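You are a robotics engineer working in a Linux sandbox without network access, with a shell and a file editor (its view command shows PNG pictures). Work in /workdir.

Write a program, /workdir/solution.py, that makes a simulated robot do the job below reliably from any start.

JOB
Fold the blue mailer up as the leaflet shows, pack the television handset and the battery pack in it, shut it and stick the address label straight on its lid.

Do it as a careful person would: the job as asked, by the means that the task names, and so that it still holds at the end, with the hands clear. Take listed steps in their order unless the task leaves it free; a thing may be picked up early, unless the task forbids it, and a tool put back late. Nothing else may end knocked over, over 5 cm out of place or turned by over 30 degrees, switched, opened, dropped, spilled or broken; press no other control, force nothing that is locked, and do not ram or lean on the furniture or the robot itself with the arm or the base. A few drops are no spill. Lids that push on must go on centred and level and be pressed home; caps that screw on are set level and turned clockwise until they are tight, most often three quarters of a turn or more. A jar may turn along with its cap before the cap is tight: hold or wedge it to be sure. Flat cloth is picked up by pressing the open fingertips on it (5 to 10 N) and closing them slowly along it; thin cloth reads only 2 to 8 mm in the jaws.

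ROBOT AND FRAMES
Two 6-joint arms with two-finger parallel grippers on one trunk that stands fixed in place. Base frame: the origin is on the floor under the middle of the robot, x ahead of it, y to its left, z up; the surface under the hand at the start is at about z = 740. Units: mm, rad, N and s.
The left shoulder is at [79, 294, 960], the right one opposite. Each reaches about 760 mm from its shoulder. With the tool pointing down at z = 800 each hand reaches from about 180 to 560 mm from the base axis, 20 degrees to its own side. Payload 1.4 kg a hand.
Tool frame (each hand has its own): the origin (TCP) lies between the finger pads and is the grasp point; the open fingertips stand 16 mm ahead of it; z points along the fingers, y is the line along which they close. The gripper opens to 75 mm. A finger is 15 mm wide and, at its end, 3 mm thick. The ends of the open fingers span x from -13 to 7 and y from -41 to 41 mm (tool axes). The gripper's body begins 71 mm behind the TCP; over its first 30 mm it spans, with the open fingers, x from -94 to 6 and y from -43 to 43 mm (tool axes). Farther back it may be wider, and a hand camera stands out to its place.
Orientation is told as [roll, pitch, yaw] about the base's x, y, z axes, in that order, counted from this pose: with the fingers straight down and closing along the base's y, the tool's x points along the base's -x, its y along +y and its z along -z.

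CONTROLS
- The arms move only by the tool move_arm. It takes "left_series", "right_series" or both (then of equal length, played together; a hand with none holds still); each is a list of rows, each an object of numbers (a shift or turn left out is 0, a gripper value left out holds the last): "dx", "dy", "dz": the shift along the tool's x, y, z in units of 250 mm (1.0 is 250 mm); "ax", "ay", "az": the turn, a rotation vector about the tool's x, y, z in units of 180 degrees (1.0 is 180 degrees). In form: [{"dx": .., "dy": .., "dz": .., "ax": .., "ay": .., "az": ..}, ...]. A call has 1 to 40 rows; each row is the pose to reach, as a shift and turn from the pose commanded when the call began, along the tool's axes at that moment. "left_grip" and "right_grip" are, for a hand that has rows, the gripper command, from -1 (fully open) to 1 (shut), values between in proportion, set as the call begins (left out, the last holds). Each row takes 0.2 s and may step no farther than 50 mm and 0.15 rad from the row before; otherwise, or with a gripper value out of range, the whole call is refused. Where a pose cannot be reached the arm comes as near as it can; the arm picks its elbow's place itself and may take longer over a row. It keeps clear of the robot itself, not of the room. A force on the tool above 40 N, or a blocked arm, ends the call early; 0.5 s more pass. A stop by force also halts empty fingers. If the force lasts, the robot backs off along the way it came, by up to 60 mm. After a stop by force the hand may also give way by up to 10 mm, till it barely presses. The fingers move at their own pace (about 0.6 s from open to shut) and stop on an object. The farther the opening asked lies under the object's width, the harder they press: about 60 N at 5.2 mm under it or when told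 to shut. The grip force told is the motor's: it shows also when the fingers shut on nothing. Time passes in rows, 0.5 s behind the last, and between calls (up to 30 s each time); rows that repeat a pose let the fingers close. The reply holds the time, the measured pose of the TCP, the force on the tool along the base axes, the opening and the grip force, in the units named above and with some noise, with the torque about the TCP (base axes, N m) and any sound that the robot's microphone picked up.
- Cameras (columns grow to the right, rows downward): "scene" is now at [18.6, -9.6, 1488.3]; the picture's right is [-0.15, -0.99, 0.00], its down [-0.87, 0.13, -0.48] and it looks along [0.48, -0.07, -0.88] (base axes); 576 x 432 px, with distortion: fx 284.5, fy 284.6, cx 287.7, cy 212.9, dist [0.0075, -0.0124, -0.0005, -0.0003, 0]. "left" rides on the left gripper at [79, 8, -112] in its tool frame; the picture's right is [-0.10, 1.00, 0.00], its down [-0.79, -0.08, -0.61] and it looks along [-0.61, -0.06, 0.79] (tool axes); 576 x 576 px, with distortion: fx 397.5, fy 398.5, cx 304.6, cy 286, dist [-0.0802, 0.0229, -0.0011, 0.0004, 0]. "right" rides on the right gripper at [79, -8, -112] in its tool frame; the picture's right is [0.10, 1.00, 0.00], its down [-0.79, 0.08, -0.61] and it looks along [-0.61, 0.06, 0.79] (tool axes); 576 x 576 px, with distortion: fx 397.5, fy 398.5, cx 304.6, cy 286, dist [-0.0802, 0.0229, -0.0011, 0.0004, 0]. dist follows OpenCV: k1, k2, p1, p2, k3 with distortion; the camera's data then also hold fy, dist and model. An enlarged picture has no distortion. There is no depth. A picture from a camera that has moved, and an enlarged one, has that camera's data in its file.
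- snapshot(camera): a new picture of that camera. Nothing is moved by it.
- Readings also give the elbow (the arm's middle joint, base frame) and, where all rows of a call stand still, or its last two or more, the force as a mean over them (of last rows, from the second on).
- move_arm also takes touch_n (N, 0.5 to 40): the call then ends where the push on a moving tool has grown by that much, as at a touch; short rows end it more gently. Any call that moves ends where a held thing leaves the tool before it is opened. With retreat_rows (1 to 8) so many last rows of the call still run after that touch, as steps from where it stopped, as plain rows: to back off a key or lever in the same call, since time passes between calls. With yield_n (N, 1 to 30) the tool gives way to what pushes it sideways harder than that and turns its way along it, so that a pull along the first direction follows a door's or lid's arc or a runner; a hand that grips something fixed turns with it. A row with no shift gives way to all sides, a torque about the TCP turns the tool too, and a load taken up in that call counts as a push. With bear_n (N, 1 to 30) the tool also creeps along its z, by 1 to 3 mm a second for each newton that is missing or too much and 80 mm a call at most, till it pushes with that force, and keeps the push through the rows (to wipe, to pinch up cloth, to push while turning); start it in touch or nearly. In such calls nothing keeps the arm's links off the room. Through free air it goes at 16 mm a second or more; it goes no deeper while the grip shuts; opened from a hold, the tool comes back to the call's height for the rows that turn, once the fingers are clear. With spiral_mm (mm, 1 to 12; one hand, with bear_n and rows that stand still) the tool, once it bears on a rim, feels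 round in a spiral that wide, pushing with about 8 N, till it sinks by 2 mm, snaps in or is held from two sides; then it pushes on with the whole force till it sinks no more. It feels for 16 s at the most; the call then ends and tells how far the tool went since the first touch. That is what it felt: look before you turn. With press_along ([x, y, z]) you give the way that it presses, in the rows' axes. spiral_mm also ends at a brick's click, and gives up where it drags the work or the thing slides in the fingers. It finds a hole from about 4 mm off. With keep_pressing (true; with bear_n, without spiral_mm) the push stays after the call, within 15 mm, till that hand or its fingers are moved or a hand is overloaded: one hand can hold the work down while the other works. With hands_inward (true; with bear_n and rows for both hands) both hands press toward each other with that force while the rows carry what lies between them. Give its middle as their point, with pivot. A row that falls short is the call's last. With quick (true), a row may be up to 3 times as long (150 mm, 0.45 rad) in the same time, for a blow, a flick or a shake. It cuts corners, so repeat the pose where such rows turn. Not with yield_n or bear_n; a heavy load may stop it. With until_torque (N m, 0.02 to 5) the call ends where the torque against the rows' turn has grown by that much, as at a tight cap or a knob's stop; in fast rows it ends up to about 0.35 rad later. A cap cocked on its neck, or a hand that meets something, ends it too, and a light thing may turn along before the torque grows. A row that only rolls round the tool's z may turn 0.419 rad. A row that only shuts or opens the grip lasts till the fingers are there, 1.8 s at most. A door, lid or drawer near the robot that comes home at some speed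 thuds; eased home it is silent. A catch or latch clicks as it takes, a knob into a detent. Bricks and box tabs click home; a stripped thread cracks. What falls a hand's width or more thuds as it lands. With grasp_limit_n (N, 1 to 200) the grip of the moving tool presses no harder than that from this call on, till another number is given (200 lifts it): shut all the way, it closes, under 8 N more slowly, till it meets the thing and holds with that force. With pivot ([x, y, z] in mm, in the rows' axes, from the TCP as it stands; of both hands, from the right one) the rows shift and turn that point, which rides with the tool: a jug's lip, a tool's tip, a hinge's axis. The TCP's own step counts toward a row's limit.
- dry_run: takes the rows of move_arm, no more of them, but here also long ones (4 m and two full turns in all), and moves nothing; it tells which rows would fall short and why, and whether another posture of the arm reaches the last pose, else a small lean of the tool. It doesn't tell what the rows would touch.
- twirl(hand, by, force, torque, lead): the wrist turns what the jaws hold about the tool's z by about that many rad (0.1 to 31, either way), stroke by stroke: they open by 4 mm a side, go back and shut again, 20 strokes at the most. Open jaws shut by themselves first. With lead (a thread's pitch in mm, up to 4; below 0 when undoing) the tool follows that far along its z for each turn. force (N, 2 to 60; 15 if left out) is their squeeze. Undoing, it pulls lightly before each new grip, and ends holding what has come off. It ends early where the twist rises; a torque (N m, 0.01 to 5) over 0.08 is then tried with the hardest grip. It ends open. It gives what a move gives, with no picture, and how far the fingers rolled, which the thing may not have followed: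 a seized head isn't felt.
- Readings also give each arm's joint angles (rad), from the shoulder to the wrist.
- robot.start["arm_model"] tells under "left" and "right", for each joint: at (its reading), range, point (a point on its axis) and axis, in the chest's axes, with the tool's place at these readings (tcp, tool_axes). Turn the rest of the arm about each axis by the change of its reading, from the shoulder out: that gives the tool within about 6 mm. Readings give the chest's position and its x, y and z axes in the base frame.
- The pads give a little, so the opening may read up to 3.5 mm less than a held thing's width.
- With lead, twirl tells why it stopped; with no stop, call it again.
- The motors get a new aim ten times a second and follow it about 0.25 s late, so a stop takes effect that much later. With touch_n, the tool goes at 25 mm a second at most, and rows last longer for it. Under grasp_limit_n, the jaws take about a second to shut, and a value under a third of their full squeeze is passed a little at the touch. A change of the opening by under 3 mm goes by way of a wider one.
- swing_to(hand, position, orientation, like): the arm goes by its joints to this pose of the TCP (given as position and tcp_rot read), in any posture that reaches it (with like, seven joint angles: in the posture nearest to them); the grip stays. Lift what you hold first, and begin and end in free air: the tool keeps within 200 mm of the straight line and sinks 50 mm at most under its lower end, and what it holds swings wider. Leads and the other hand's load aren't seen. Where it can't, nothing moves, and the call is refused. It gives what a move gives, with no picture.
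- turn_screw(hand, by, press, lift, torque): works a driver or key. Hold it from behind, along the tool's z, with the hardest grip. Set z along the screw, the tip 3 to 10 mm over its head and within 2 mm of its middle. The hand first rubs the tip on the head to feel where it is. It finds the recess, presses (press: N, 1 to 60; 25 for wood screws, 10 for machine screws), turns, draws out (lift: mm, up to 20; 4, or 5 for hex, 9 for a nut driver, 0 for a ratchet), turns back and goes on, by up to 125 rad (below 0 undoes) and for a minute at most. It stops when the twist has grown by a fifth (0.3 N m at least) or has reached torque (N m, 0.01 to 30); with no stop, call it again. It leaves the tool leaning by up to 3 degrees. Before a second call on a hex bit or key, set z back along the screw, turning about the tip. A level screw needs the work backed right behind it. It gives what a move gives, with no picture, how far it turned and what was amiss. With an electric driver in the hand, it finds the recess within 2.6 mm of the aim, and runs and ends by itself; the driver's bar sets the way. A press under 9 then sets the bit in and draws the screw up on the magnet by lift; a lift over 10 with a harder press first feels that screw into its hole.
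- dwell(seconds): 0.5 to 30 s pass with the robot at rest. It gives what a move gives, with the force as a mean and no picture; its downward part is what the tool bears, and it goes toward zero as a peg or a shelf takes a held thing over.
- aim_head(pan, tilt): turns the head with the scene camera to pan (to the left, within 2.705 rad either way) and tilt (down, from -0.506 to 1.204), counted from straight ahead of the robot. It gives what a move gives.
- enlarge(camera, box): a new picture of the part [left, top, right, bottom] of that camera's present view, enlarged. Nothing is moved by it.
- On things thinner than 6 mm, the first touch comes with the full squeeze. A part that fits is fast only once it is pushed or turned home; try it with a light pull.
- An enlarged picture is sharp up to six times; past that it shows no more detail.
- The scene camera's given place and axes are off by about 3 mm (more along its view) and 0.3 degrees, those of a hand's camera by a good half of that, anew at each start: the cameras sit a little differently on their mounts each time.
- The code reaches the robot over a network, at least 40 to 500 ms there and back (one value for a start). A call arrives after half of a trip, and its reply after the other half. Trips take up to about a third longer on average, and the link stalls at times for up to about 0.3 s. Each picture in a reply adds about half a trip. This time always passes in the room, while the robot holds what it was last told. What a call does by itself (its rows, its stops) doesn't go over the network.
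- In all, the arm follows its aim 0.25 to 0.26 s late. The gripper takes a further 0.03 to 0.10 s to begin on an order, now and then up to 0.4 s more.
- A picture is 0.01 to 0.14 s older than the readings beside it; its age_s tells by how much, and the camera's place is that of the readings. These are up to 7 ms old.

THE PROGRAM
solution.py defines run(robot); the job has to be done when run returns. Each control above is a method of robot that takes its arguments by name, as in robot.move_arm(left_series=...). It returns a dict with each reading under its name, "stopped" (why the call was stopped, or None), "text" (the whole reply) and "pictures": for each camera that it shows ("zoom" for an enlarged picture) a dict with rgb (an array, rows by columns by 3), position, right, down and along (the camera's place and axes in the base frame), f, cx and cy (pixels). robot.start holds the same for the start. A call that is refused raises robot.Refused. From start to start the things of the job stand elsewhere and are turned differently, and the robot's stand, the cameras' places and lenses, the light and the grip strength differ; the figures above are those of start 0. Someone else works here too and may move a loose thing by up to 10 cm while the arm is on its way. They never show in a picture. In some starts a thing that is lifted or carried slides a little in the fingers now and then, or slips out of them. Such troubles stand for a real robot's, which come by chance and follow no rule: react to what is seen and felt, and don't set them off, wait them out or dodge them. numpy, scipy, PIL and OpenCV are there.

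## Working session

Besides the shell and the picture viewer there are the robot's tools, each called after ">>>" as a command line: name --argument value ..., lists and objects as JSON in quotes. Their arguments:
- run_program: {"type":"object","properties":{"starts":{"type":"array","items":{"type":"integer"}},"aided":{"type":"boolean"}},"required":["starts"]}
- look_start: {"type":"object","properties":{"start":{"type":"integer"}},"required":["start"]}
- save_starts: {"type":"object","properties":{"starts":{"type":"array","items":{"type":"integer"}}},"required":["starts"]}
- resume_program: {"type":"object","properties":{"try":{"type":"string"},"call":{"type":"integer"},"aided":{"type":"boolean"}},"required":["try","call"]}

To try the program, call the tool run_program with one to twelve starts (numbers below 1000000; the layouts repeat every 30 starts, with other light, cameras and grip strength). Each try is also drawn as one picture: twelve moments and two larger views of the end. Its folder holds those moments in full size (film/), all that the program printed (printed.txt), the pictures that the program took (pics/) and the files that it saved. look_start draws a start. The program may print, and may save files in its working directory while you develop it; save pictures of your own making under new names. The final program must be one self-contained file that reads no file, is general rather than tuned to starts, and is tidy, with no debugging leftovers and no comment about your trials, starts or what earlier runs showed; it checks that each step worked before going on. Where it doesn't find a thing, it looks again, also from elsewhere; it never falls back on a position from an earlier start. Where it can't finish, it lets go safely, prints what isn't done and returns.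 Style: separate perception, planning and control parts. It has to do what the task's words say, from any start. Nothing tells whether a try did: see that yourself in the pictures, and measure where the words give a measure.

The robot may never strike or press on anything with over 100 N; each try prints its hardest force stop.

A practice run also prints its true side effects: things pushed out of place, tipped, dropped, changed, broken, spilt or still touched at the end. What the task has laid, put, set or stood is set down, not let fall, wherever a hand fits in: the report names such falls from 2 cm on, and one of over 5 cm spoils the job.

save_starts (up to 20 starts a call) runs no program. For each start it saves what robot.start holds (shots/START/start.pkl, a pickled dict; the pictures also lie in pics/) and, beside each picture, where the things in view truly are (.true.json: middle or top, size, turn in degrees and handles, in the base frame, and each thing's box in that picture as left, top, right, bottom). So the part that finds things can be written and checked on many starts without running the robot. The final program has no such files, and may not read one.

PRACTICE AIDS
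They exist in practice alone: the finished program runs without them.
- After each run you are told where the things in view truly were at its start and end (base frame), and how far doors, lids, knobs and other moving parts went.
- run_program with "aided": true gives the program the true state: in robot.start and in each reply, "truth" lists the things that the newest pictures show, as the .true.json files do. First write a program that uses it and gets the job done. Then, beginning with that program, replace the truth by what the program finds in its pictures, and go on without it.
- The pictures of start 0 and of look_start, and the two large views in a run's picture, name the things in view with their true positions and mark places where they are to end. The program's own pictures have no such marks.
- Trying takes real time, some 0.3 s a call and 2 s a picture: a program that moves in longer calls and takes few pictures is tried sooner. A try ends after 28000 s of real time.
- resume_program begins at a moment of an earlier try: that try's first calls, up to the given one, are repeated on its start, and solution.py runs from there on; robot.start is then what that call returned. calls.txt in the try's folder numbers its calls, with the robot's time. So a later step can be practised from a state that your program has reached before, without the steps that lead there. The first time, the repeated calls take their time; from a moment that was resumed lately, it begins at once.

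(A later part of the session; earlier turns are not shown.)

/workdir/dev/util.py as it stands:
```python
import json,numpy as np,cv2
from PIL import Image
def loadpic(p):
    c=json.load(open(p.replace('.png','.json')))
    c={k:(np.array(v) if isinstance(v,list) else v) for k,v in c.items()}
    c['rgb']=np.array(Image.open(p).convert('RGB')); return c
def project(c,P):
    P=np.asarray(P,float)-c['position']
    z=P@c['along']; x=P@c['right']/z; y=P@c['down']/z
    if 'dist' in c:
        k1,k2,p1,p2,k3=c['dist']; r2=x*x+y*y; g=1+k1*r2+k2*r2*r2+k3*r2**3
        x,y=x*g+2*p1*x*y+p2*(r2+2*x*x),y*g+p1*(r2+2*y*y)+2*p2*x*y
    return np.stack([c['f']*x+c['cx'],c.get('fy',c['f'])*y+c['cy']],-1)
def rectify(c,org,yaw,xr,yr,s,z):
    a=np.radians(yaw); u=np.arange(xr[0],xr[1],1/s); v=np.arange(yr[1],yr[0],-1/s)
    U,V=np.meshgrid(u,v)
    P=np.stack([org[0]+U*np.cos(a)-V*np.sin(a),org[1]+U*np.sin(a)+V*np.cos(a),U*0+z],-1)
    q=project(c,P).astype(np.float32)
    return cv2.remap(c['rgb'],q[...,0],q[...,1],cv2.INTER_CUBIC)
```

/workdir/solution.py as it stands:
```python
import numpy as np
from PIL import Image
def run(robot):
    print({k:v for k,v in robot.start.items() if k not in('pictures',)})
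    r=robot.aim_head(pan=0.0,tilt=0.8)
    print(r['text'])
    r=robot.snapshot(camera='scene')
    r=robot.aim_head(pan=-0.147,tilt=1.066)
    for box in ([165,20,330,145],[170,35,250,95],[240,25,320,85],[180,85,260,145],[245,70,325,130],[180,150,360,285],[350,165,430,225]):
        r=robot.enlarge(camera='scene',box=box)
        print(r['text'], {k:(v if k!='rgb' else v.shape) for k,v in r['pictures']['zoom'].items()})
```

View /workdir/pics/rect.png

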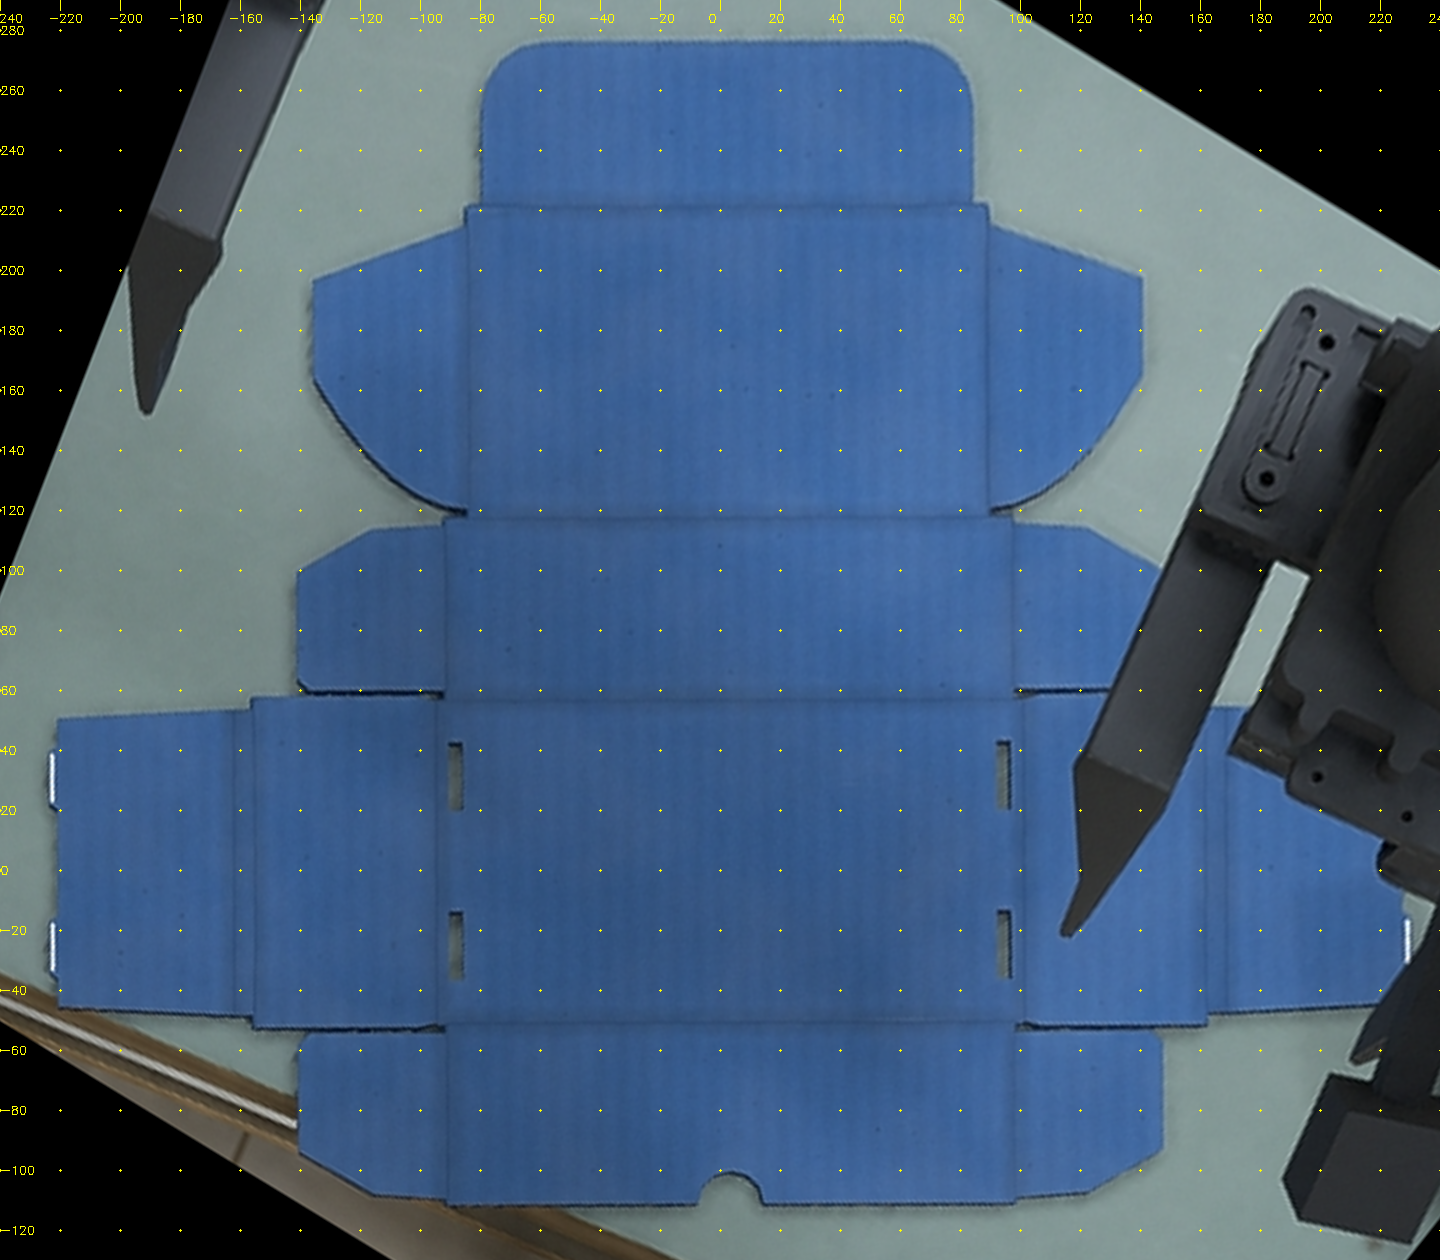

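```bash
cd /workdir; cat > dev/lib.py <<'EOF'
import numpy as np, cv2, os, sys, time, json, pickle
from scipy.spatial.transform import Rotation as Rot
np.set_printoptions(precision=1,suppress=True,linewidth=200)
R_DOWN=np.diag([-1.,1.,-1.])
def rpy2R(rpy): return Rot.from_euler('xyz',rpy).as_matrix()@R_DOWN
def R2rpy(R): return Rot.from_matrix(R@R_DOWN.T).as_euler('xyz')
def rv(v): return Rot.from_rotvec(v).as_matrix()
def Rx(d): return rv([np.radians(d),0,0])
def Ry(d): return rv([0,np.radians(d),0])
def Rz(d): return rv([0,0,np.radians(d)])
def logR(R): return Rot.from_matrix(R).as_rotvec()
class Bot:
    def __init__(s,robot):
        s.r=robot; s.last=robot.start; s.cmd={h:s.meas(h) for h in('left','right')}; s.n=0
    def meas(s,h): return np.array(s.last[h+'_position'],float),rpy2R(s.last[h+'_tcp_rot'])
    def call(s,name,**k):
        t=time.time(); r=getattr(s.r,name)(**k); s.n+=1; s.dt=time.time()-t
        if 'left_position' in r: s.last=r
        return r
    def swing(s,h,p,R):
        r=s.call('swing_to',hand=h,position=[float(v) for v in p],orientation=[float(v) for v in R2rpy(R)])
        s.cmd[h]=(np.array(p,float),R); return r
    def go(s,left=None,right=None,step=40,astep=0.13,hold=0,lg=None,rg=None,**k):
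        way={h:w for h,w in(('left',left),('right',right)) if w is not None}
        way={h:([w] if isinstance(w,tuple) else w) for h,w in way.items()}
        for h,g in(('left',lg),('right',rg)):
            if g is not None and h not in way: way[h]=[s.cmd[h]]
        m=max(len(w) for w in way.values())
        way={h:[s.cmd[h]]+w+[w[-1]]*(m-len(w)) for h,w in way.items()}
        rows={h:[] for h in way}
        for i in range(m):
            n=1
            for w in way.values():
                n=max(n,int(np.ceil(np.linalg.norm(np.array(w[i+1][0])-w[i][0])/step)),int(np.ceil(np.linalg.norm(logR(w[i][1].T@w[i+1][1]))/astep)))
            for h,w in way.items():
                a=logR(w[i][1].T@w[i+1][1])
                for j in range(1,n+1): rows[h].append((np.array(w[i][0])+(np.array(w[i+1][0])-w[i][0])*j/n,w[i][1]@rv(a*j/n)))
        for h in rows: rows[h]+=[rows[h][-1]]*hold
        N=len(next(iter(rows.values())))
        for a in range(0,N,40):
            kw=dict(k)
            for h in rows:
                p0,R0=s.cmd[h]; ser=[]
                for p,R in rows[h][a:a+40]:
                    d=R0.T@(p-p0)/250; w=logR(R0.T@R)/np.pi
                    ser.append(dict(zip(('dx','dy','dz','ax','ay','az'),map(float,np.r_[d,w]))))
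                kw[h+'_series']=ser
            if lg is not None: kw['left_grip']=lg
            if rg is not None: kw['right_grip']=rg
            r=s.call('move_arm',**kw)
            for h in rows: s.cmd[h]=rows[h][a:a+40][-1]
            if r['stopped']:
                print('STOPPED',r['stopped']); break
        return r
    def show(s,tag,hs=('left','right')):
        o=f'[{s.n}] t={s.last["t"]} {tag}'
        for h in hs:
            p,R=s.meas(h); c,Rc=s.cmd[h]
            o+=f' | {h[0]} {p} e{p-c} r{np.degrees(logR(R@Rc.T))} F{np.array(s.last[h+"_wrist_force"])} g{s.last[h+"_finger_gap"]}'
        print(o)
def project(c,P):
    P=np.asarray(P,float)-c['position']
    z=P@c['along']; x=P@c['right']/z; y=P@c['down']/z
    if 'dist' in c:
        k1,k2,p1,p2,k3=c['dist']; r2=x*x+y*y; g=1+k1*r2+k2*r2*r2+k3*r2**3
        x,y=x*g+2*p1*x*y+p2*(r2+2*x*x),y*g+p1*(r2+2*y*y)+2*p2*x*y
    return np.stack([c['f']*x+c['cx'],c.get('fy',c['f'])*y+c['cy']],-1)
def zoom_at(b,cam,P,half,name='scene'):
    q=project(cam,P); H,W=cam['rgb'].shape[:2]; hh=half*H/W
    x=float(np.clip(q[0],half,W-half)); y=float(np.clip(q[1],hh,H-hh))
    return b.call('enlarge',camera=name,box=[x-half,y-hh,x+half,y+hh])
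EOF
cat > dev/e1.py <<'EOF'
def run(robot):
    print(os.getcwd(), os.path.exists('/workdir/dev/lib.py'))
    b=Bot(robot); b.show('start')
    cam=robot.start['pictures']['scene']
    r=b.swing('left',[250,330,1000],R_DOWN); b.show('swing'); print(b.dt,r['text'][:80],list(r['pictures']))
    r=b.swing('right',[250,-330,1000],R_DOWN); b.show('swing')
    b.call('enlarge',camera='scene',box=[165,20,330,155])
    b.call('enlarge',camera='scene',box=[250,95,325,150])
    r=b.go(right=([330,-50,1000],R_DOWN)); b.show('go'); print(b.dt,list(r['pictures']),r['text'])
    r=b.call('dwell',seconds=2); b.show('dwell')
    for R in (Rx(90)@R_DOWN, Rx(90)@Rz(90)@R_DOWN,Rx(90)@Rz(-90)@R_DOWN):
        try:
            r=b.swing('right',[330,50,1050],R); b.show('go'); print(b.dt)
            for g in(-1,1):
                b.go(rg=g,hold=3)
                zoom_at(b,cam,b.meas('right')[0]-R[:,2]*50,75)
                zoom_at(b,cam,b.meas('right')[0],30)
        except robot.Refused as e: print('refused',e)
    b.call('snapshot',camera='right')
EOF
cat dev/lib.py dev/e1.py > solution.py
```

```text
(no output)
```

>>> run_program --starts '[0]' --aided true

```text
start 0: the program ran to its end; ended at 20 s after 22 calls; force stops 0; side effects: none; picture: runs/003_start0/film.png
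truly, at the start (base frame, mm): blue mailer middle [384.0, -11.0, 741.0], turned -67.0 degrees; television handset middle [396.0, 305.0, 749.0], turned 27.0 degrees; blue mailer inside top [388.0, -10.0, 743.0], turned -67.0 degrees; battery pack middle [649.0, 237.0, 748.0], turned 107.0 degrees; address label middle [371.0, -361.0, 815.0], turned -59.0 degrees; blue mailer left inner wall middle [307.0, 169.0, 741.0], turned to 0.0 degrees (shut 90.0, open 0.0); blue mailer right front ear middle [354.0, -153.0, 741.0], turned to -0.0 degrees (shut 90.0, open 0.0); blue mailer left wall top middle [320.0, 139.0, 741.0], turned to 0.0 degrees (shut 90.0, open 0.0); blue mailer front wall middle [307.0, -44.0, 741.0], turned to 0.0 degrees (shut 90.0, open 0.0); blue mailer left outer wall middle [334.0, 107.0, 741.0], turned to -0.0 degrees (shut 90.0, open 0.0); blue mailer left back ear middle [414.0, 131.0, 741.0], turned to 0.0 degrees (shut 90.0, open 0.0); blue mailer right outer wall middle [435.0, -130.0, 741.0], turned to -0.0 degrees (shut 90.0, open 0.0); blue mailer right wall top middle [448.0, -161.0, 741.0], turned to 0.0 degrees (shut 90.0, open 0.0); blue mailer left front ear middle [261.0, 65.0, 741.0], turned to -0.0 degrees (shut 90.0, open 0.0); blue mailer left lid wing middle [496.0, 155.0, 741.0], turned to 0.0 degrees (shut 90.0, open 0.0); blue mailer right inner wall middle [461.0, -192.0, 741.0], turned to 0.0 degrees (shut 90.0, open 0.0)
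truly, at the end (base frame, mm): blue mailer middle [384.0, -11.0, 741.0], turned -67.0 degrees; television handset middle [396.0, 305.0, 749.0], turned 27.0 degrees; blue mailer inside top [388.0, -10.0, 743.0], turned -67.0 degrees; battery pack middle [649.0, 237.0, 748.0], turned 107.0 degrees; address label middle [371.0, -361.0, 815.0], turned -59.0 degrees; blue mailer left inner wall middle [307.0, 169.0, 741.0], turned to 0.0 degrees (shut 90.0, open 0.0); blue mailer left outer wall middle [334.0, 107.0, 741.0], turned to -0.0 degrees (shut 90.0, open 0.0); blue mailer left front ear middle [261.0, 65.0, 741.0], turned to -0.0 degrees (shut 90.0, open 0.0); blue mailer left wall top middle [320.0, 139.0, 741.0], turned to 0.0 degrees (shut 90.0, open 0.0); blue mailer front wall middle [307.0, -44.0, 741.0], turned to 0.0 degrees (shut 90.0, open 0.0); blue mailer left back ear middle [414.0, 131.0, 741.0], turned to 0.0 degrees (shut 90.0, open 0.0); blue mailer back wall middle [462.0, 22.0, 741.0], turned to -0.0 degrees (shut 90.0, open 0.0); blue mailer left lid wing middle [496.0, 155.0, 741.0], turned to 0.0 degrees (shut 90.0, open 0.0); blue mailer right front ear middle [354.0, -153.0, 741.0], turned to -0.0 degrees (shut 90.0, open 0.0); blue mailer right outer wall middle [435.0, -130.0, 741.0], turned to -0.0 degrees (shut 90.0, open 0.0); blue mailer lid middle [538.0, 55.0, 741.0], turned to -0.0 degrees (shut 90.0, open 0.0)
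truly, parts that move: blue mailer left inner wall turns from 90 (shut) to 0 (open) degrees: 0 at the start, 0 to 0 on the way, 0 at the end; blue mailer right front ear turns from 90 (shut) to 0 (open) degrees: -0 at the start, -0 to -0 on the way, -0 at the end; blue mailer left wall top turns from 90 (shut) to 0 (open) degrees: 0 at the start, 0 to 0 on the way, 0 at the end; blue mailer front wall turns from 90 (shut) to 0 (open) degrees: 0 at the start, 0 to 0 on the way, 0 at the end; blue mailer left outer wall turns from 90 (shut) to 0 (open) degrees: -0 at the start, -0 to -0 on the way, -0 at the end; blue mailer left back ear turns from 90 (shut) to 0 (open) degrees: 0 at the start, 0 to 0 on the way, 0 at the end; blue mailer right outer wall turns from 90 (shut) to 0 (open) degrees: -0 at the start, -0 to -0 on the way, -0 at the end; blue mailer right wall top turns from 90 (shut) to 0 (open) degrees: 0 at the start, 0 to 0 on the way, 0 at the end
/workdir/runs/003_start0 True
[0] t=0.0 start | l [337.4 206.6 956.5] e[0. 0. 0.] r[0. 0. 0.] F[ 0.3  0.3 -0.4] g75.3 | r [ 305.7 -134.9  957.2] e[0. 0. 0.] r[0. 0. 0.] F[ 1.2 -0.9 -0.3] g74.9
[1] t=1.1 swing | l [ 254.9  330.7 1000.6] e[4.9 0.7 0.6] r[ 0.7 -0.6  0. ] F[ 2.2 -1.   1.2] g75.3 | r [ 305.8 -134.8  957.2] e[0.1 0.1 0. ] r[0. 0. 0.] F[ 0.  -1.1 -0.2] g74.9
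1.3347206115722656 t: 1.1
left_position: [254.9, 330.7, 1000.6]
left_tcp_rot: [0.012, -0.011, 0.0]
 []
[2] t=2.4 swing | l [253.1 330.8 999.8] e[ 3.1  0.8 -0.2] r[ 0.7 -0.3  0. ] F[ 3.5 -0.7  0.4] g75.3 | r [ 255.1 -328.9  999.5] e[ 5.1  1.1 -0.5] r[-0.2 -0.5 -0. ] F[2.8 1.5 1.6] g74.9
[5] t=5.2 go | l [252.9 330.9 999.8] e[ 2.9  0.9 -0.2] r[ 0.7 -0.3  0. ] F[ 2.1 -1.1  0.6] g75.3 | r [ 329.6  -53.5 1002.1] e[-0.4 -3.5  2.1] r[ 0.8 -0.4  0.3] F[-4.8 -3.2 -3.9] g74.9
2.155879259109497 [] t: 5.2
left_position: [252.9, 330.9, 999.8]
left_tcp_rot: [0.012, -0.005, 0.0]
left_wrist_force: [2.1, -1.1, 0.6]
left_torque: [0.07, -0.01, 0.01]
left_finger_gap: 75.3
left_grasp_force: 0.1
left_joint angles: [-0.122, -0.129, 0.0, 1.866, 1.396, 1.581, -0.122]
left_elbow: [44.3, 298.2, 1220.3]
right_position: [329.6, -53.5, 1002.1]
right_tcp_rot: [0.014, -0.007, 0.005]
right_wrist_force: [-4.8, -3.2, -3.9]
right_torque: [0.02, -0.04, 0.07]
right_finger_gap: 74.9
right_grasp_force: 0.0
right_joint angles: [0.663, 0.51, 0.0, 1.093, 1.525, 1.566, 0.66]
right_elbow: [175.8, -206.8, 1188.0]
right joints allow a turn about the tool's z of: [1.396, 0.0]
chest position: [-0.0, -0.1, 960.0]
chest axes: [[1.0, 0.0, 0.0], [0.0, 1.0, 0.0], [0.0, 0.0, 1.0]]
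head pan, tilt: [-0.147, 1.066]
[6] t=7.8 dwell | l [252.8 330.9 999.7] e[ 2.8  0.9 -0.3] r[ 0.7 -0.3  0. ] F[ 1.6 -1.1  1.6] g75.3 | r [ 329.8  -53.  1002.2] e[-0.2 -3.   2.2] r[ 0.8 -0.5  0.3] F[-3.2 -3.9 -2.2] g74.9
[7] t=9.6 go | l [252.7 330.9 999.7] e[ 2.7  0.9 -0.3] r[ 0.7 -0.3  0. ] F[ 2.3 -1.1  1.2] g75.3 | r [ 331.5   52.8 1046.4] e[ 1.5  2.8 -3.6] r[-0.4  0.1 -0.4] F[ 2.8  3.3 -0.2] g74.9
1.8204162120819092
solution.py:84: UserWarning: Gimbal lock detected. Setting third angle to zero since it is not possible to uniquely determine all angles.
  r=b.swing('right',[330,50,1050],R); b.show('go'); print(b.dt)
[14] t=15.3 go | l [252.9 330.8 999.5] e[ 2.9  0.8 -0.5] r[ 0.6 -0.3  0. ] F[ 1.  -0.4  0.8] g75.3 | r [ 333.3   50.1 1051. ] e[3.3 0.1 1. ] r[ 0.3 -0.1  0.1] F[ 2.7  1.9 -1.1] g0.0
1.4344773292541504
refused it found no way there; nothing moved
```

```bash
cd /workdir; cat > dev/sheet.py <<'EOF'
import sys,glob
from PIL import Image,ImageDraw
def sheet(files,out,cols=3,w=576):
    ims=[Image.open(f).convert('RGB') for f in files]
    ims=[i.resize((w,int(i.height*w/i.width)),Image.LANCZOS) for i in ims]
    h=max(i.height for i in ims); rows=(len(ims)+cols-1)//cols
    W=Image.new('RGB',(w*min(cols,len(ims)),h*rows))
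    for k,(i,f) in enumerate(zip(ims,files)):
        ImageDraw.Draw(i).text((3,3),f.split('/')[-1][:-4],fill=(255,0,0),font_size=14); W.paste(i,((k%cols)*w,(k//cols)*h))
    W.save(out)
if __name__=='__main__':
    run=sorted(glob.glob('/workdir/runs/'+sys.argv[1]+'*'))[-1]
    cols=int(sys.argv[2]); w=int(sys.argv[3]); fs=[]
    for p in sys.argv[4:]: fs+=sorted(glob.glob(run+'/'+(p if '/' in p else 'pics/'+p)+'*.png'))
    sheet(fs,'/workdir/pics/s.png',cols,w); print(run,len(fs))
EOF
python3 dev/sheet.py 003 3 576 '*zoom' '02*right'
```

```text
/workdir/runs/003_start0 11
```

View /workdir/pics/s.png

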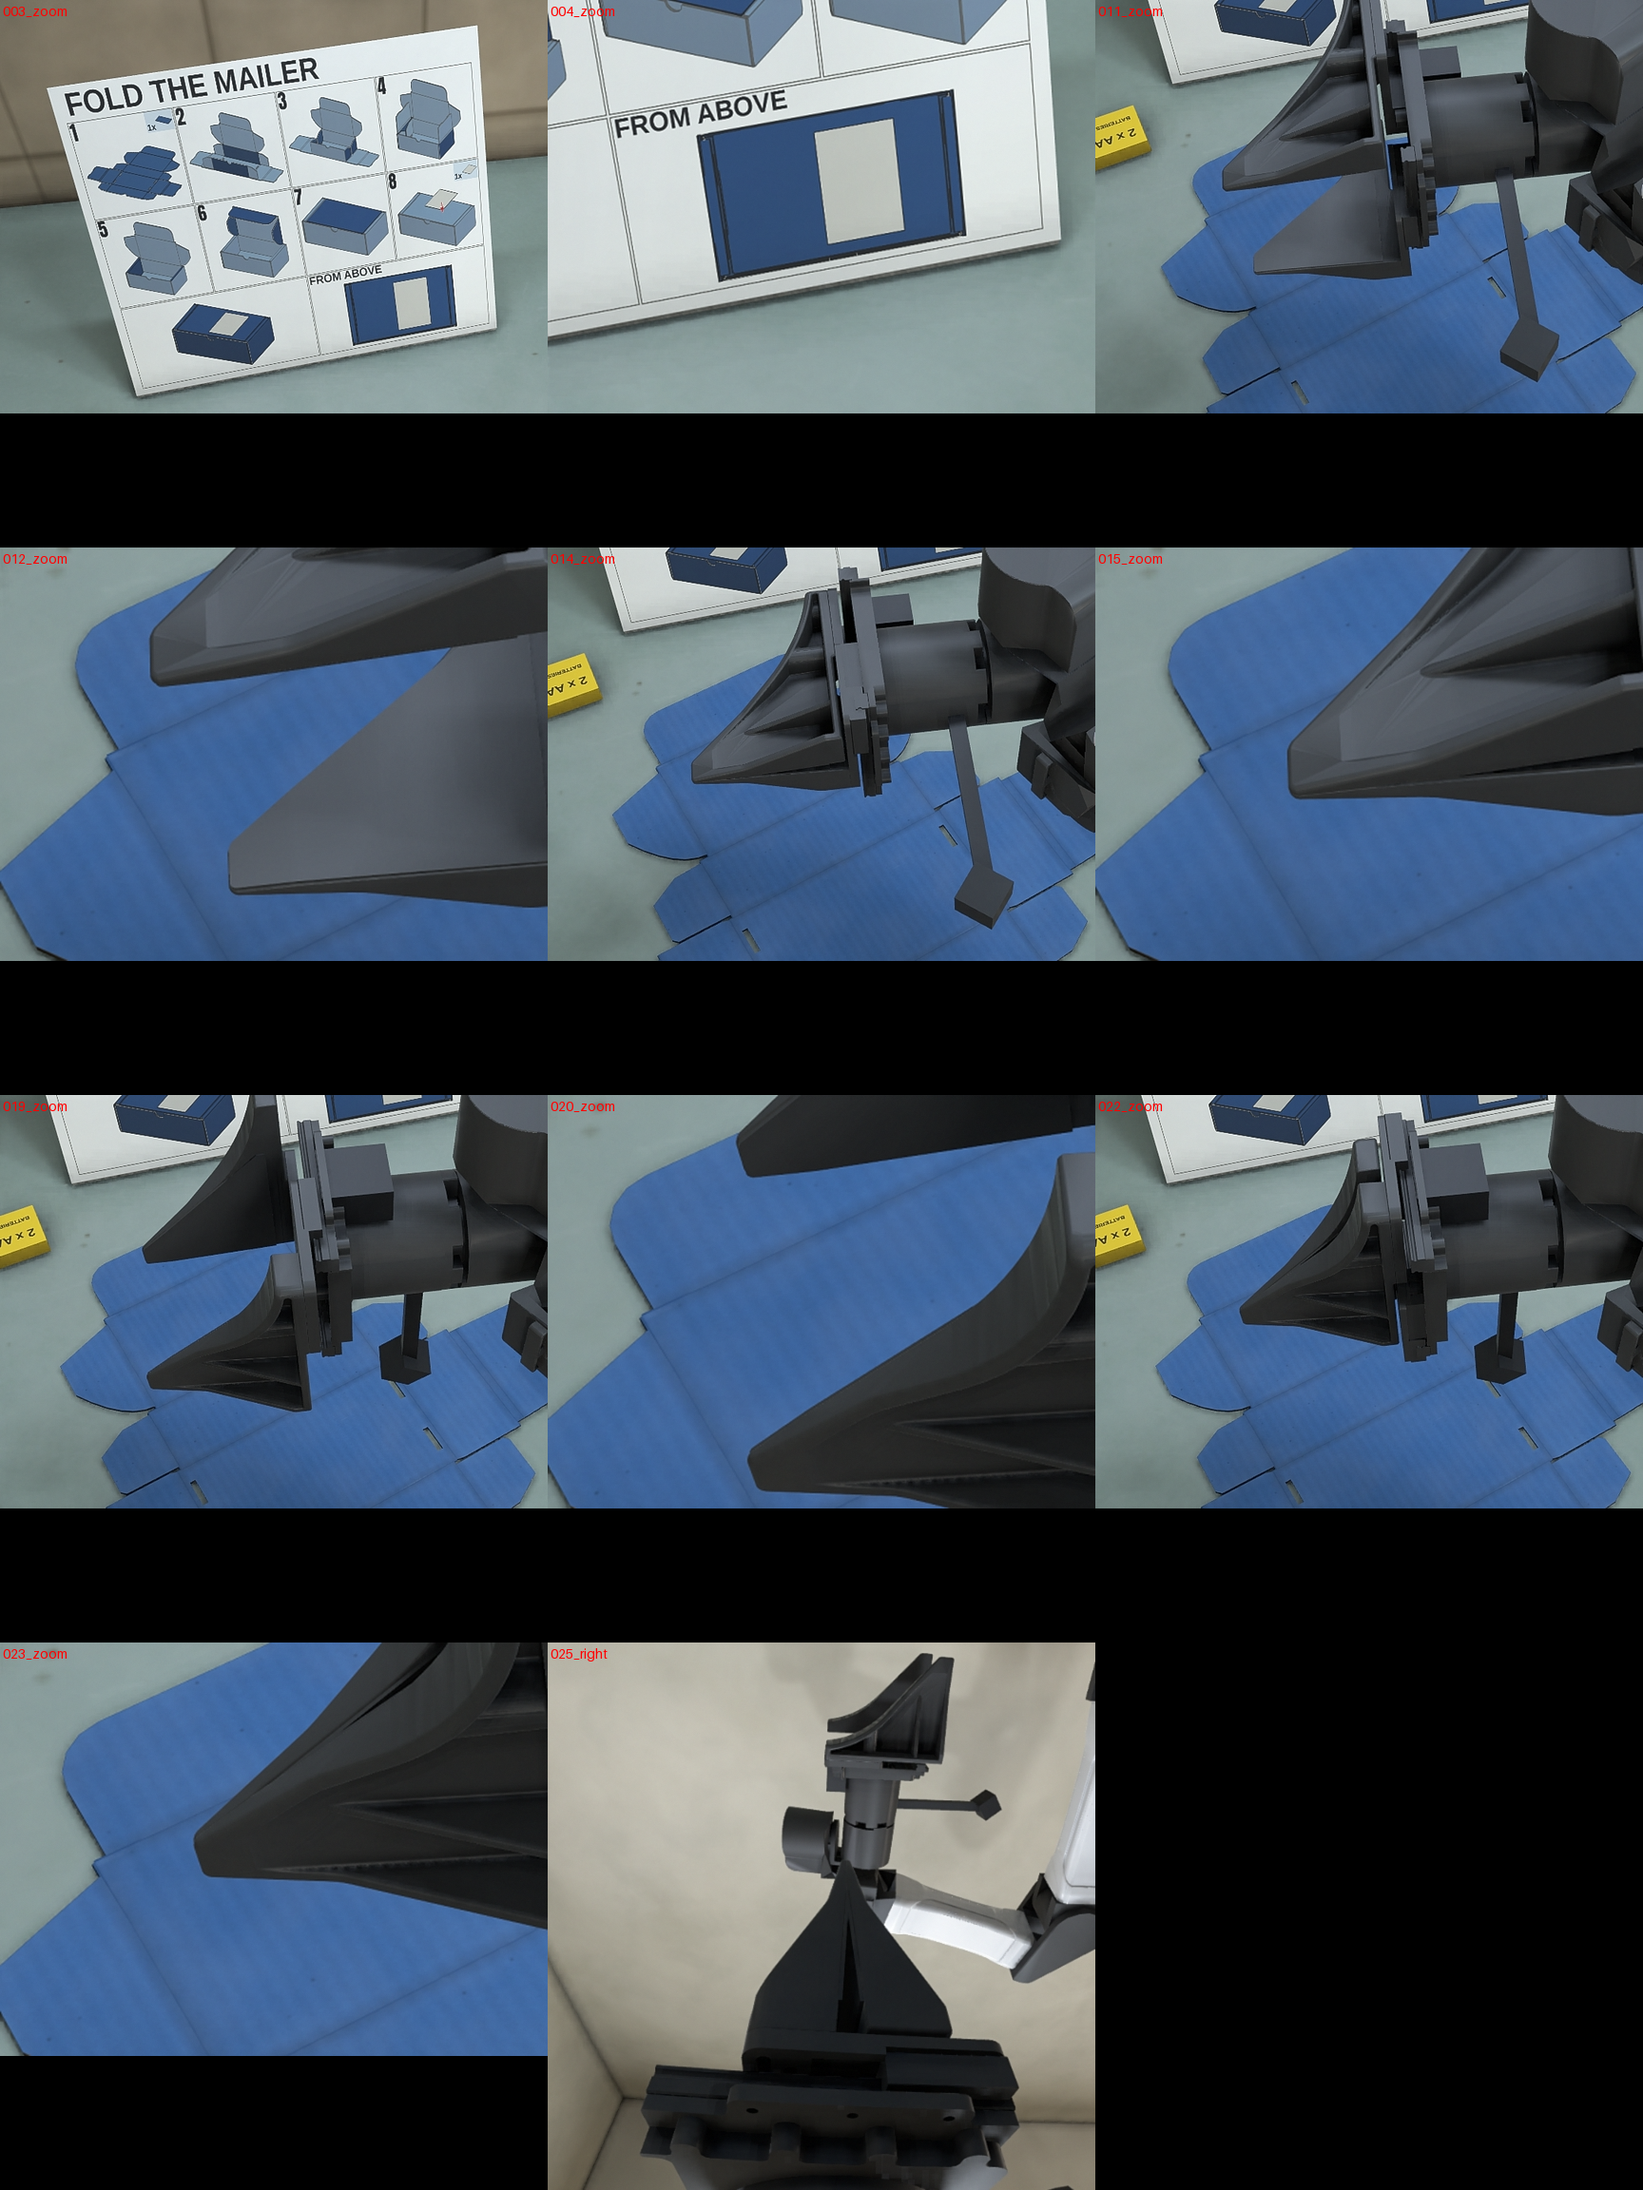

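```bash
cd /workdir; cat runs/003_start0/calls.txt | tr '\n' ';'; ls runs/003_start0/pics | grep png | tr '\n' ' '; python3 - <<'EOF'
import sys; sys.path.insert(0,'/workdir/dev')
from util import *
from lib import *
R=Rx(90)@R_DOWN; p=np.array([331.5,52.8,1046.4])
print(R)
outs=[]
for name,yy in(('011',37.5),('011',-37.5),('014',0)):
    c=loadpic(f'/workdir/runs/003_start0/pics/{name}_zoom.png')
    s=3; x=np.arange(-130,100,1/s); z=np.arange(-190,40,1/s); X,Z=np.meshgrid(x,z)
    P=p+X[...,None]*R[:,0]+Z[...,None]*R[:,2]+yy*R[:,1]
    q=project(c,P).astype(np.float32); im=cv2.remap(c['rgb'],q[...,0],q[...,1],cv2.INTER_CUBIC)
    im=(255*(im/255.)**0.6).astype(np.uint8)
    for a in range(-120,100,20):
        cv2.putText(im,str(a),((a+130)*s-12,12),0,0.4,(255,255,0))
        for b_ in range(-180,40,20): cv2.circle(im,((a+130)*s,(b_+190)*s),1,(255,255,0),-1)
    for b_ in range(-180,40,20): cv2.putText(im,str(b_),(0,(b_+190)*s+4),0,0.4,(255,255,0))
    outs.append(im)
Image.fromarray(np.hstack(outs[1:])).save('/workdir/pics/s.png')
# leaflet label position
c=np.array([[152,140],[425,95],[438,247],[180,296]],np.float32)
EOF
```

```text
1 1.1 s swing_to;2 2.4 s swing_to;3 2.6 s enlarge;4 2.8 s enlarge;5 5.2 s move_arm;6 7.8 s dwell;7 9.6 s swing_to;8 11.0 s move_arm;9 11.2 s enlarge;10 11.4 s enlarge;11 13.4 s move_arm;12 13.5 s enlarge;13 13.8 s enlarge;14 15.3 s swing_to;15 17.1 s move_arm;16 17.3 s enlarge;17 17.5 s enlarge;18 19.5 s move_arm;19 19.6 s enlarge;20 19.9 s enlarge;21 20.3 s snapshot;000_left.png 000_right.png 000_scene.png 003_zoom.png 004_zoom.png 011_zoom.png 012_zoom.png 014_zoom.png 015_zoom.png 019_zoom.png 020_zoom.png 022_zoom.png 023_zoom.png 025_right.png [[-1.  0.  0.]
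 [ 0.  0.  1.]
 [ 0.  1. -0.]]
```

View /workdir/pics/s.png

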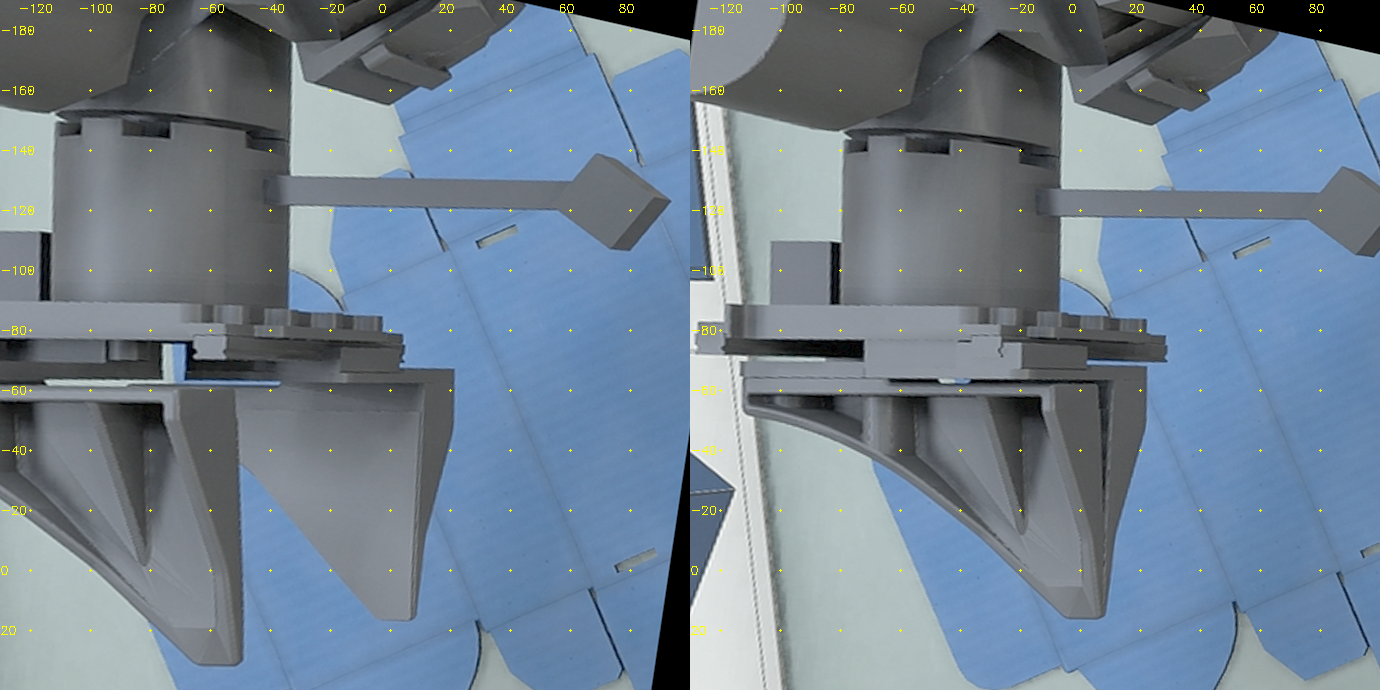

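```bash
cd /workdir; cat >> dev/lib.py <<'EOF'
SHORT={'front wall':'F','back wall':'B','lid':'lid','tuck flap':'flap','left outer wall':'Lo','left wall top':'Lt','left inner wall':'Li','right outer wall':'Ro','right wall top':'Rt','right inner wall':'Ri','left front ear':'eLF','left back ear':'eLB','right front ear':'eRF','right back ear':'eRB','left lid wing':'wL','right lid wing':'wR'}
def truth(r): return {t['name']:t for t in r.get('truth',[])}
def tprint(r,tag=''):
    T=truth(r); o=tag
    if 'blue mailer' in T:
        m=T['blue mailer']; o+=f" box{[int(v) for v in m['centre']]} y{m['yaw']:.0f} t{m['tilt']}"
    for k,n in SHORT.items():
        t=T.get('blue mailer '+k)
        if t and abs(t['now'])>0.5: o+=f" {n}={t['now']:.0f}"
    print(o)
class Frame:
    def __init__(s,c,yaw): s.c=np.array([c[0],c[1],740.]); s.R=Rz(yaw); s.yaw=yaw
    def p(s,u,v,w): return s.c+s.R@np.array([u,v,w],float)
    def tip(s,q,R,off=(0,0,16)):
        "pose whose fingertip is at q (mailer frame); R: tool axes in the mailer frame"
        Rw=s.R@R; return (s.p(*q)-Rw@np.array(off,float),Rw)
D0=Rz(90)@R_DOWN   # default tool orientation in the mailer frame at yaw -90
EOF
cat > dev/e2.py <<'EOF'
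def run(robot):
    b=Bot(robot); m=truth(robot.start)['blue mailer']; M=Frame(m['centre'],m['yaw'])
    cam=robot.start['pictures']['scene']
    def look(tag):
        r=zoom_at(b,cam,M.p(60,0,30),85); tprint(r,tag)
    RL=Ry(-20)@D0; RR=Ry(20)@D0
    b.swing('right',*M.tip((250,0,160),RR)); b.swing('left',*M.tip((-50,0,150),RL))
    b.go(left=M.tip((-50,0,20),RL),right=M.tip((245,0,20),RR),lg=1,rg=1,hold=2); b.show('above')
    for w in(0,-10,-20,-30):
        b.go(left=M.tip((-50,0,w),RL),hold=2); b.show(f'w{w}',['left'])
    for w in(0,-6):
        b.go(right=M.tip((245,0,w),RR),hold=2); b.show(f'w{w}',['right'])
    look('down')
    for q in[(230,0,-6),(215,0,-6),(205,0,-4),(200,0,10),(195,0,25),(170,0,30),(140,0,35),(115,0,45),(95,0,45)]:
        b.go(right=M.tip(q,RR),step=10,hold=2); b.show(f'{q}',['right']); look('')
    b.go(right=M.tip((180,0,100),RR),step=20,hold=2); look('released')
    b.call('dwell',seconds=20); look('later')
EOF
cat dev/lib.py dev/e2.py > solution.py
```

```text
(no output)
```

>>> run_program --starts '[7]' --aided true

```text
start 7: the program ran to its end; ended at 48 s after 32 calls; force stops 0; side effects: order is still touched; picture: runs/004_start7/film.png
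truly, at the start (base frame, mm): blue mailer middle [387.0, -64.0, 741.0], turned -100.0 degrees; television handset middle [358.0, 300.0, 749.0], turned 136.0 degrees; blue mailer inside top [391.0, -65.0, 743.0], turned -100.0 degrees; battery pack middle [279.0, 124.0, 748.0], turned 176.0 degrees; address label middle [358.0, -464.0, 815.0], turned -115.0 degrees; blue mailer right front ear middle [285.0, -167.0, 741.0], turned to -0.0 degrees (shut 90.0, open 0.0); blue mailer right outer wall middle [365.0, -191.0, 741.0], turned to -0.0 degrees (shut 90.0, open 0.0); blue mailer front wall middle [304.0, -50.0, 741.0], turned to 0.0 degrees (shut 90.0, open 0.0); blue mailer right wall top middle [359.0, -225.0, 741.0], turned to 0.0 degrees (shut 90.0, open 0.0); blue mailer right inner wall middle [353.0, -257.0, 741.0], turned to 0.0 degrees (shut 90.0, open 0.0); blue mailer right back ear middle [448.0, -196.0, 741.0], turned to 0.0 degrees (shut 90.0, open 0.0); blue mailer left front ear middle [326.0, 67.0, 741.0], turned to -0.0 degrees (shut 90.0, open 0.0); blue mailer back wall middle [470.0, -79.0, 741.0], turned to -0.0 degrees (shut 90.0, open 0.0); blue mailer left outer wall middle [409.0, 63.0, 741.0], turned to -0.0 degrees (shut 90.0, open 0.0); blue mailer left wall top middle [415.0, 96.0, 741.0], turned to 0.0 degrees (shut 90.0, open 0.0); blue mailer left inner wall middle [421.0, 129.0, 741.0], turned to 0.0 degrees (shut 90.0, open 0.0)
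truly, at the end (base frame, mm): blue mailer middle [387.0, -65.0, 741.0], turned -100.0 degrees; television handset middle [358.0, 300.0, 749.0], turned 136.0 degrees; blue mailer inside top [391.0, -65.0, 743.0], turned -100.0 degrees; battery pack middle [279.0, 124.0, 748.0], turned 176.0 degrees; address label middle [358.0, -464.0, 815.0], turned -115.0 degrees; blue mailer left outer wall middle [410.0, 62.0, 742.0], turned to 0.0 degrees (shut 90.0, open 0.0); blue mailer back wall middle [471.0, -79.0, 741.0], turned to 0.0 degrees (shut 90.0, open 0.0); blue mailer front wall middle [304.0, -50.0, 742.0], turned to 0.1 degrees (shut 90.0, open 0.0); blue mailer right inner wall middle [353.0, -258.0, 742.0], turned to 0.2 degrees (shut 90.0, open 0.0); blue mailer left back ear middle [490.0, 38.0, 742.0], turned to 0.0 degrees (shut 90.0, open 0.0); blue mailer right wall top middle [359.0, -225.0, 742.0], turned to 0.1 degrees (shut 90.0, open 0.0); blue mailer left front ear middle [326.0, 67.0, 742.0], turned to 0.0 degrees (shut 90.0, open 0.0); blue mailer left wall top middle [416.0, 96.0, 742.0], turned to -0.0 degrees (shut 90.0, open 0.0); blue mailer right outer wall middle [365.0, -192.0, 741.0], turned to 0.0 degrees (shut 90.0, open 0.0); blue mailer right front ear middle [285.0, -167.0, 742.0], turned to -0.0 degrees (shut 90.0, open 0.0); blue mailer left inner wall middle [421.0, 128.0, 742.0], turned to -0.0 degrees (shut 90.0, open 0.0)
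truly, parts that move: blue mailer right front ear turns from 90 (shut) to 0 (open) degrees: -0 at the start, -0 to -0 on the way, -0 at the end; blue mailer right outer wall turns from 90 (shut) to 0 (open) degrees: -0 at the start, -0 to 0.2 on the way, 0 at the end; blue mailer front wall turns from 90 (shut) to 0 (open) degrees: 0 at the start, 0 to 0.1 on the way, 0.1 at the end; blue mailer right wall top turns from 90 (shut) to 0 (open) degrees: 0 at the start, -0.1 to 0.1 on the way, 0.1 at the end; blue mailer right inner wall turns from 90 (shut) to 0 (open) degrees: 0 at the start, -0.1 to 0.3 on the way, 0.2 at the end; blue mailer right back ear turns from 90 (shut) to 0 (open) degrees: 0 at the start, 0 to 0 on the way, 0 at the end; blue mailer left front ear turns from 90 (shut) to 0 (open) degrees: -0 at the start, -0 to -0 on the way, 0 at the end; blue mailer back wall turns from 90 (shut) to 0 (open) degrees: -0 at the start, -0 to -0 on the way, 0 at the end
[3] t=4.2 above | l [398.6 -10.2 782.6] e[ 2.  -0.8  7.6] r[-0.2 -0.9  0.1] F[ 0.  -0.2  0.4] g0.0 | r [ 344.7 -313.5  777.4] e[ 1.2 -2.8  2.4] r[-0.5 -0.7  0.3] F[ 0.  -0.8  2.3] g0.0
[4] t=5.3 w0 | l [398. -10. 761.] e[ 1.4 -0.6  6. ] r[-0.  -0.7  0.1] F[0.5 0.  1.1] g0.0
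[5] t=6.5 w-10 | l [398.3 -10.2 759.6] e[ 1.7 -0.8 14.6] r[-0.2 -0.6  0.2] F[-3.6  1.9  4.1] g0.0
[6] t=7.7 w-20 | l [397.5 -11.2 759.1] e[ 0.9 -1.8 24.1] r[-1.2  0.2  0.2] F[-5.   4.7  8.5] g0.0
[7] t=8.8 w-30 | l [397.4 -11.3 758.6] e[ 0.8 -1.9 33.6] r[-1.6  0.6  0.3] F[-4.5  6.9 12.5] g0.0
[8] t=10.0 w0 | r [ 344.9 -313.2  758.1] e[ 1.4 -2.5  3.1] r[-0.5 -0.6  0.3] F[ 0.  -1.4  1.1] g0.0
[9] t=11.2 w-6 | r [ 345.1 -313.   753.9] e[ 1.6 -2.3  4.9] r[-0.5 -0.6  0.3] F[-1.4 -0.8  3.2] g0.0
down box[387, -64, 741] y-100 t0
[11] t=12.6 (230, 0, -6) | r [ 345.6 -311.2  754. ] e[ -0.5 -15.3   5. ] r[-2.3  0.1 -0.5] F[-0.6 -7.2  6.1] g0.0
 box[387, -64, 741] y-100 t0
[13] t=14.1 (215, 0, -6) | r [ 346.1 -309.   754.4] e[ -2.6 -27.9   5.4] r[-5.5  0.9 -0.7] F[  0.3 -10.    9.3] g0.0
 box[387, -64, 741] y-100 t0
[15] t=15.5 (205, 0, -4) | r [ 351.5 -292.2  754.6] e[  1.  -20.9   3.6] r[-4.  -0.2 -0.1] F[-0.7 -7.5  5.7] g0.0
 box[387, -64, 741] y-100 t0
[17] t=16.9 (200, 0, 10) | r [ 351.3 -291.4  756. ] e[ -0. -25.  -9.] r[-5.5  0.   0. ] F[ 0.8 -7.1 -1.4] g0.0
 box[387, -64, 741] y-100 t0
[19] t=18.4 (195, 0, 25) | r [ 350.4 -265.2  776.3] e[-1.8 -3.8 -3.7] r[-0.9  0.   0.3] F[-0.4  0.3 -2.5] g0.0
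 box[387, -64, 741] y-100 t0
[21] t=20.1 (170, 0, 30) | r [ 350.4 -240.2  779.7] e[-6.1 -3.4 -5.3] r[-0.5  1.  -0.1] F[ 0.1 -0.1 -2.4] g0.0
 box[387, -64, 741] y-100 t0
[23] t=21.9 (140, 0, 35) | r [ 354.4 -209.2  784.7] e[-7.3 -1.9 -5.3] r[-0.2  1.3  0. ] F[ 0.5  1.1 -1.1] g0.0
 box[387, -64, 741] y-100 t0
[25] t=23.6 (115, 0, 45) | r [ 362.4 -184.2  794.4] e[-3.7 -1.6 -5.6] r[ 0.2  0.7 -0. ] F[-0.4  0.2 -2.7] g0.0
 box[387, -64, 741] y-100 t0
[27] t=25.3 (95, 0, 45) | r [ 365.9 -164.7  798.7] e[-3.7 -1.8 -1.3] r[ 0.3  0.4 -0. ] F[-1.3 -1.   0. ] g0.0
 box[387, -64, 741] y-100 t0
released box[387, -64, 741] y-100 t0
later box[387, -65, 741] y-100 t0
```

```bash
cd /workdir; cat > dev/e3.py <<'EOF'
def run(robot):
    b=Bot(robot); m=truth(robot.start)['blue mailer']; M=Frame(m['centre'],m['yaw'])
    cam=robot.start['pictures']['scene']
    RL=Ry(-20)@D0; RR=D0
    b.swing('right',*M.tip((250,0,160),RR)); b.swing('left',*M.tip((-50,0,150),RL))
    b.go(left=M.tip((-50,0,20),RL),lg=1,hold=2)
    b.go(left=M.tip((-50,0,-30),RL),hold=2)
    def trial(tag,R,off,g,push=18):
        P=lambda u,w:M.tip((u,0,w),R,off)
        b.go(right=P(240,40),rg=g,hold=1)
        b.go(right=P(238,-5),step=20,hold=1); b.show(tag+' down',['right'])
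        b.go(right=P(225-push,-3),step=8,hold=1); b.show('push',['right'])
        b.call('enlarge',camera='right',box=[100,130,500,430])
        b.go(right=P(225-push,22),step=4,hold=1); b.show('lift',['right'])
        tprint(b.call('enlarge',camera='right',box=[100,130,500,430]),tag)
        b.go(right=P(250,40))
    trial('closed vert',D0,(0,0,16),1)
    trial('open 8',Ry(8)@D0,(0,-37.5,16),-1)
    trial('open 20',Ry(20)@D0,(0,-37.5,16),-1)
    trial('edge',Ry(-5)@Rz(-90)@D0,(8,0,16),1)
EOF
cat dev/lib.py dev/e3.py > solution.py
```

```text
(no output)
```

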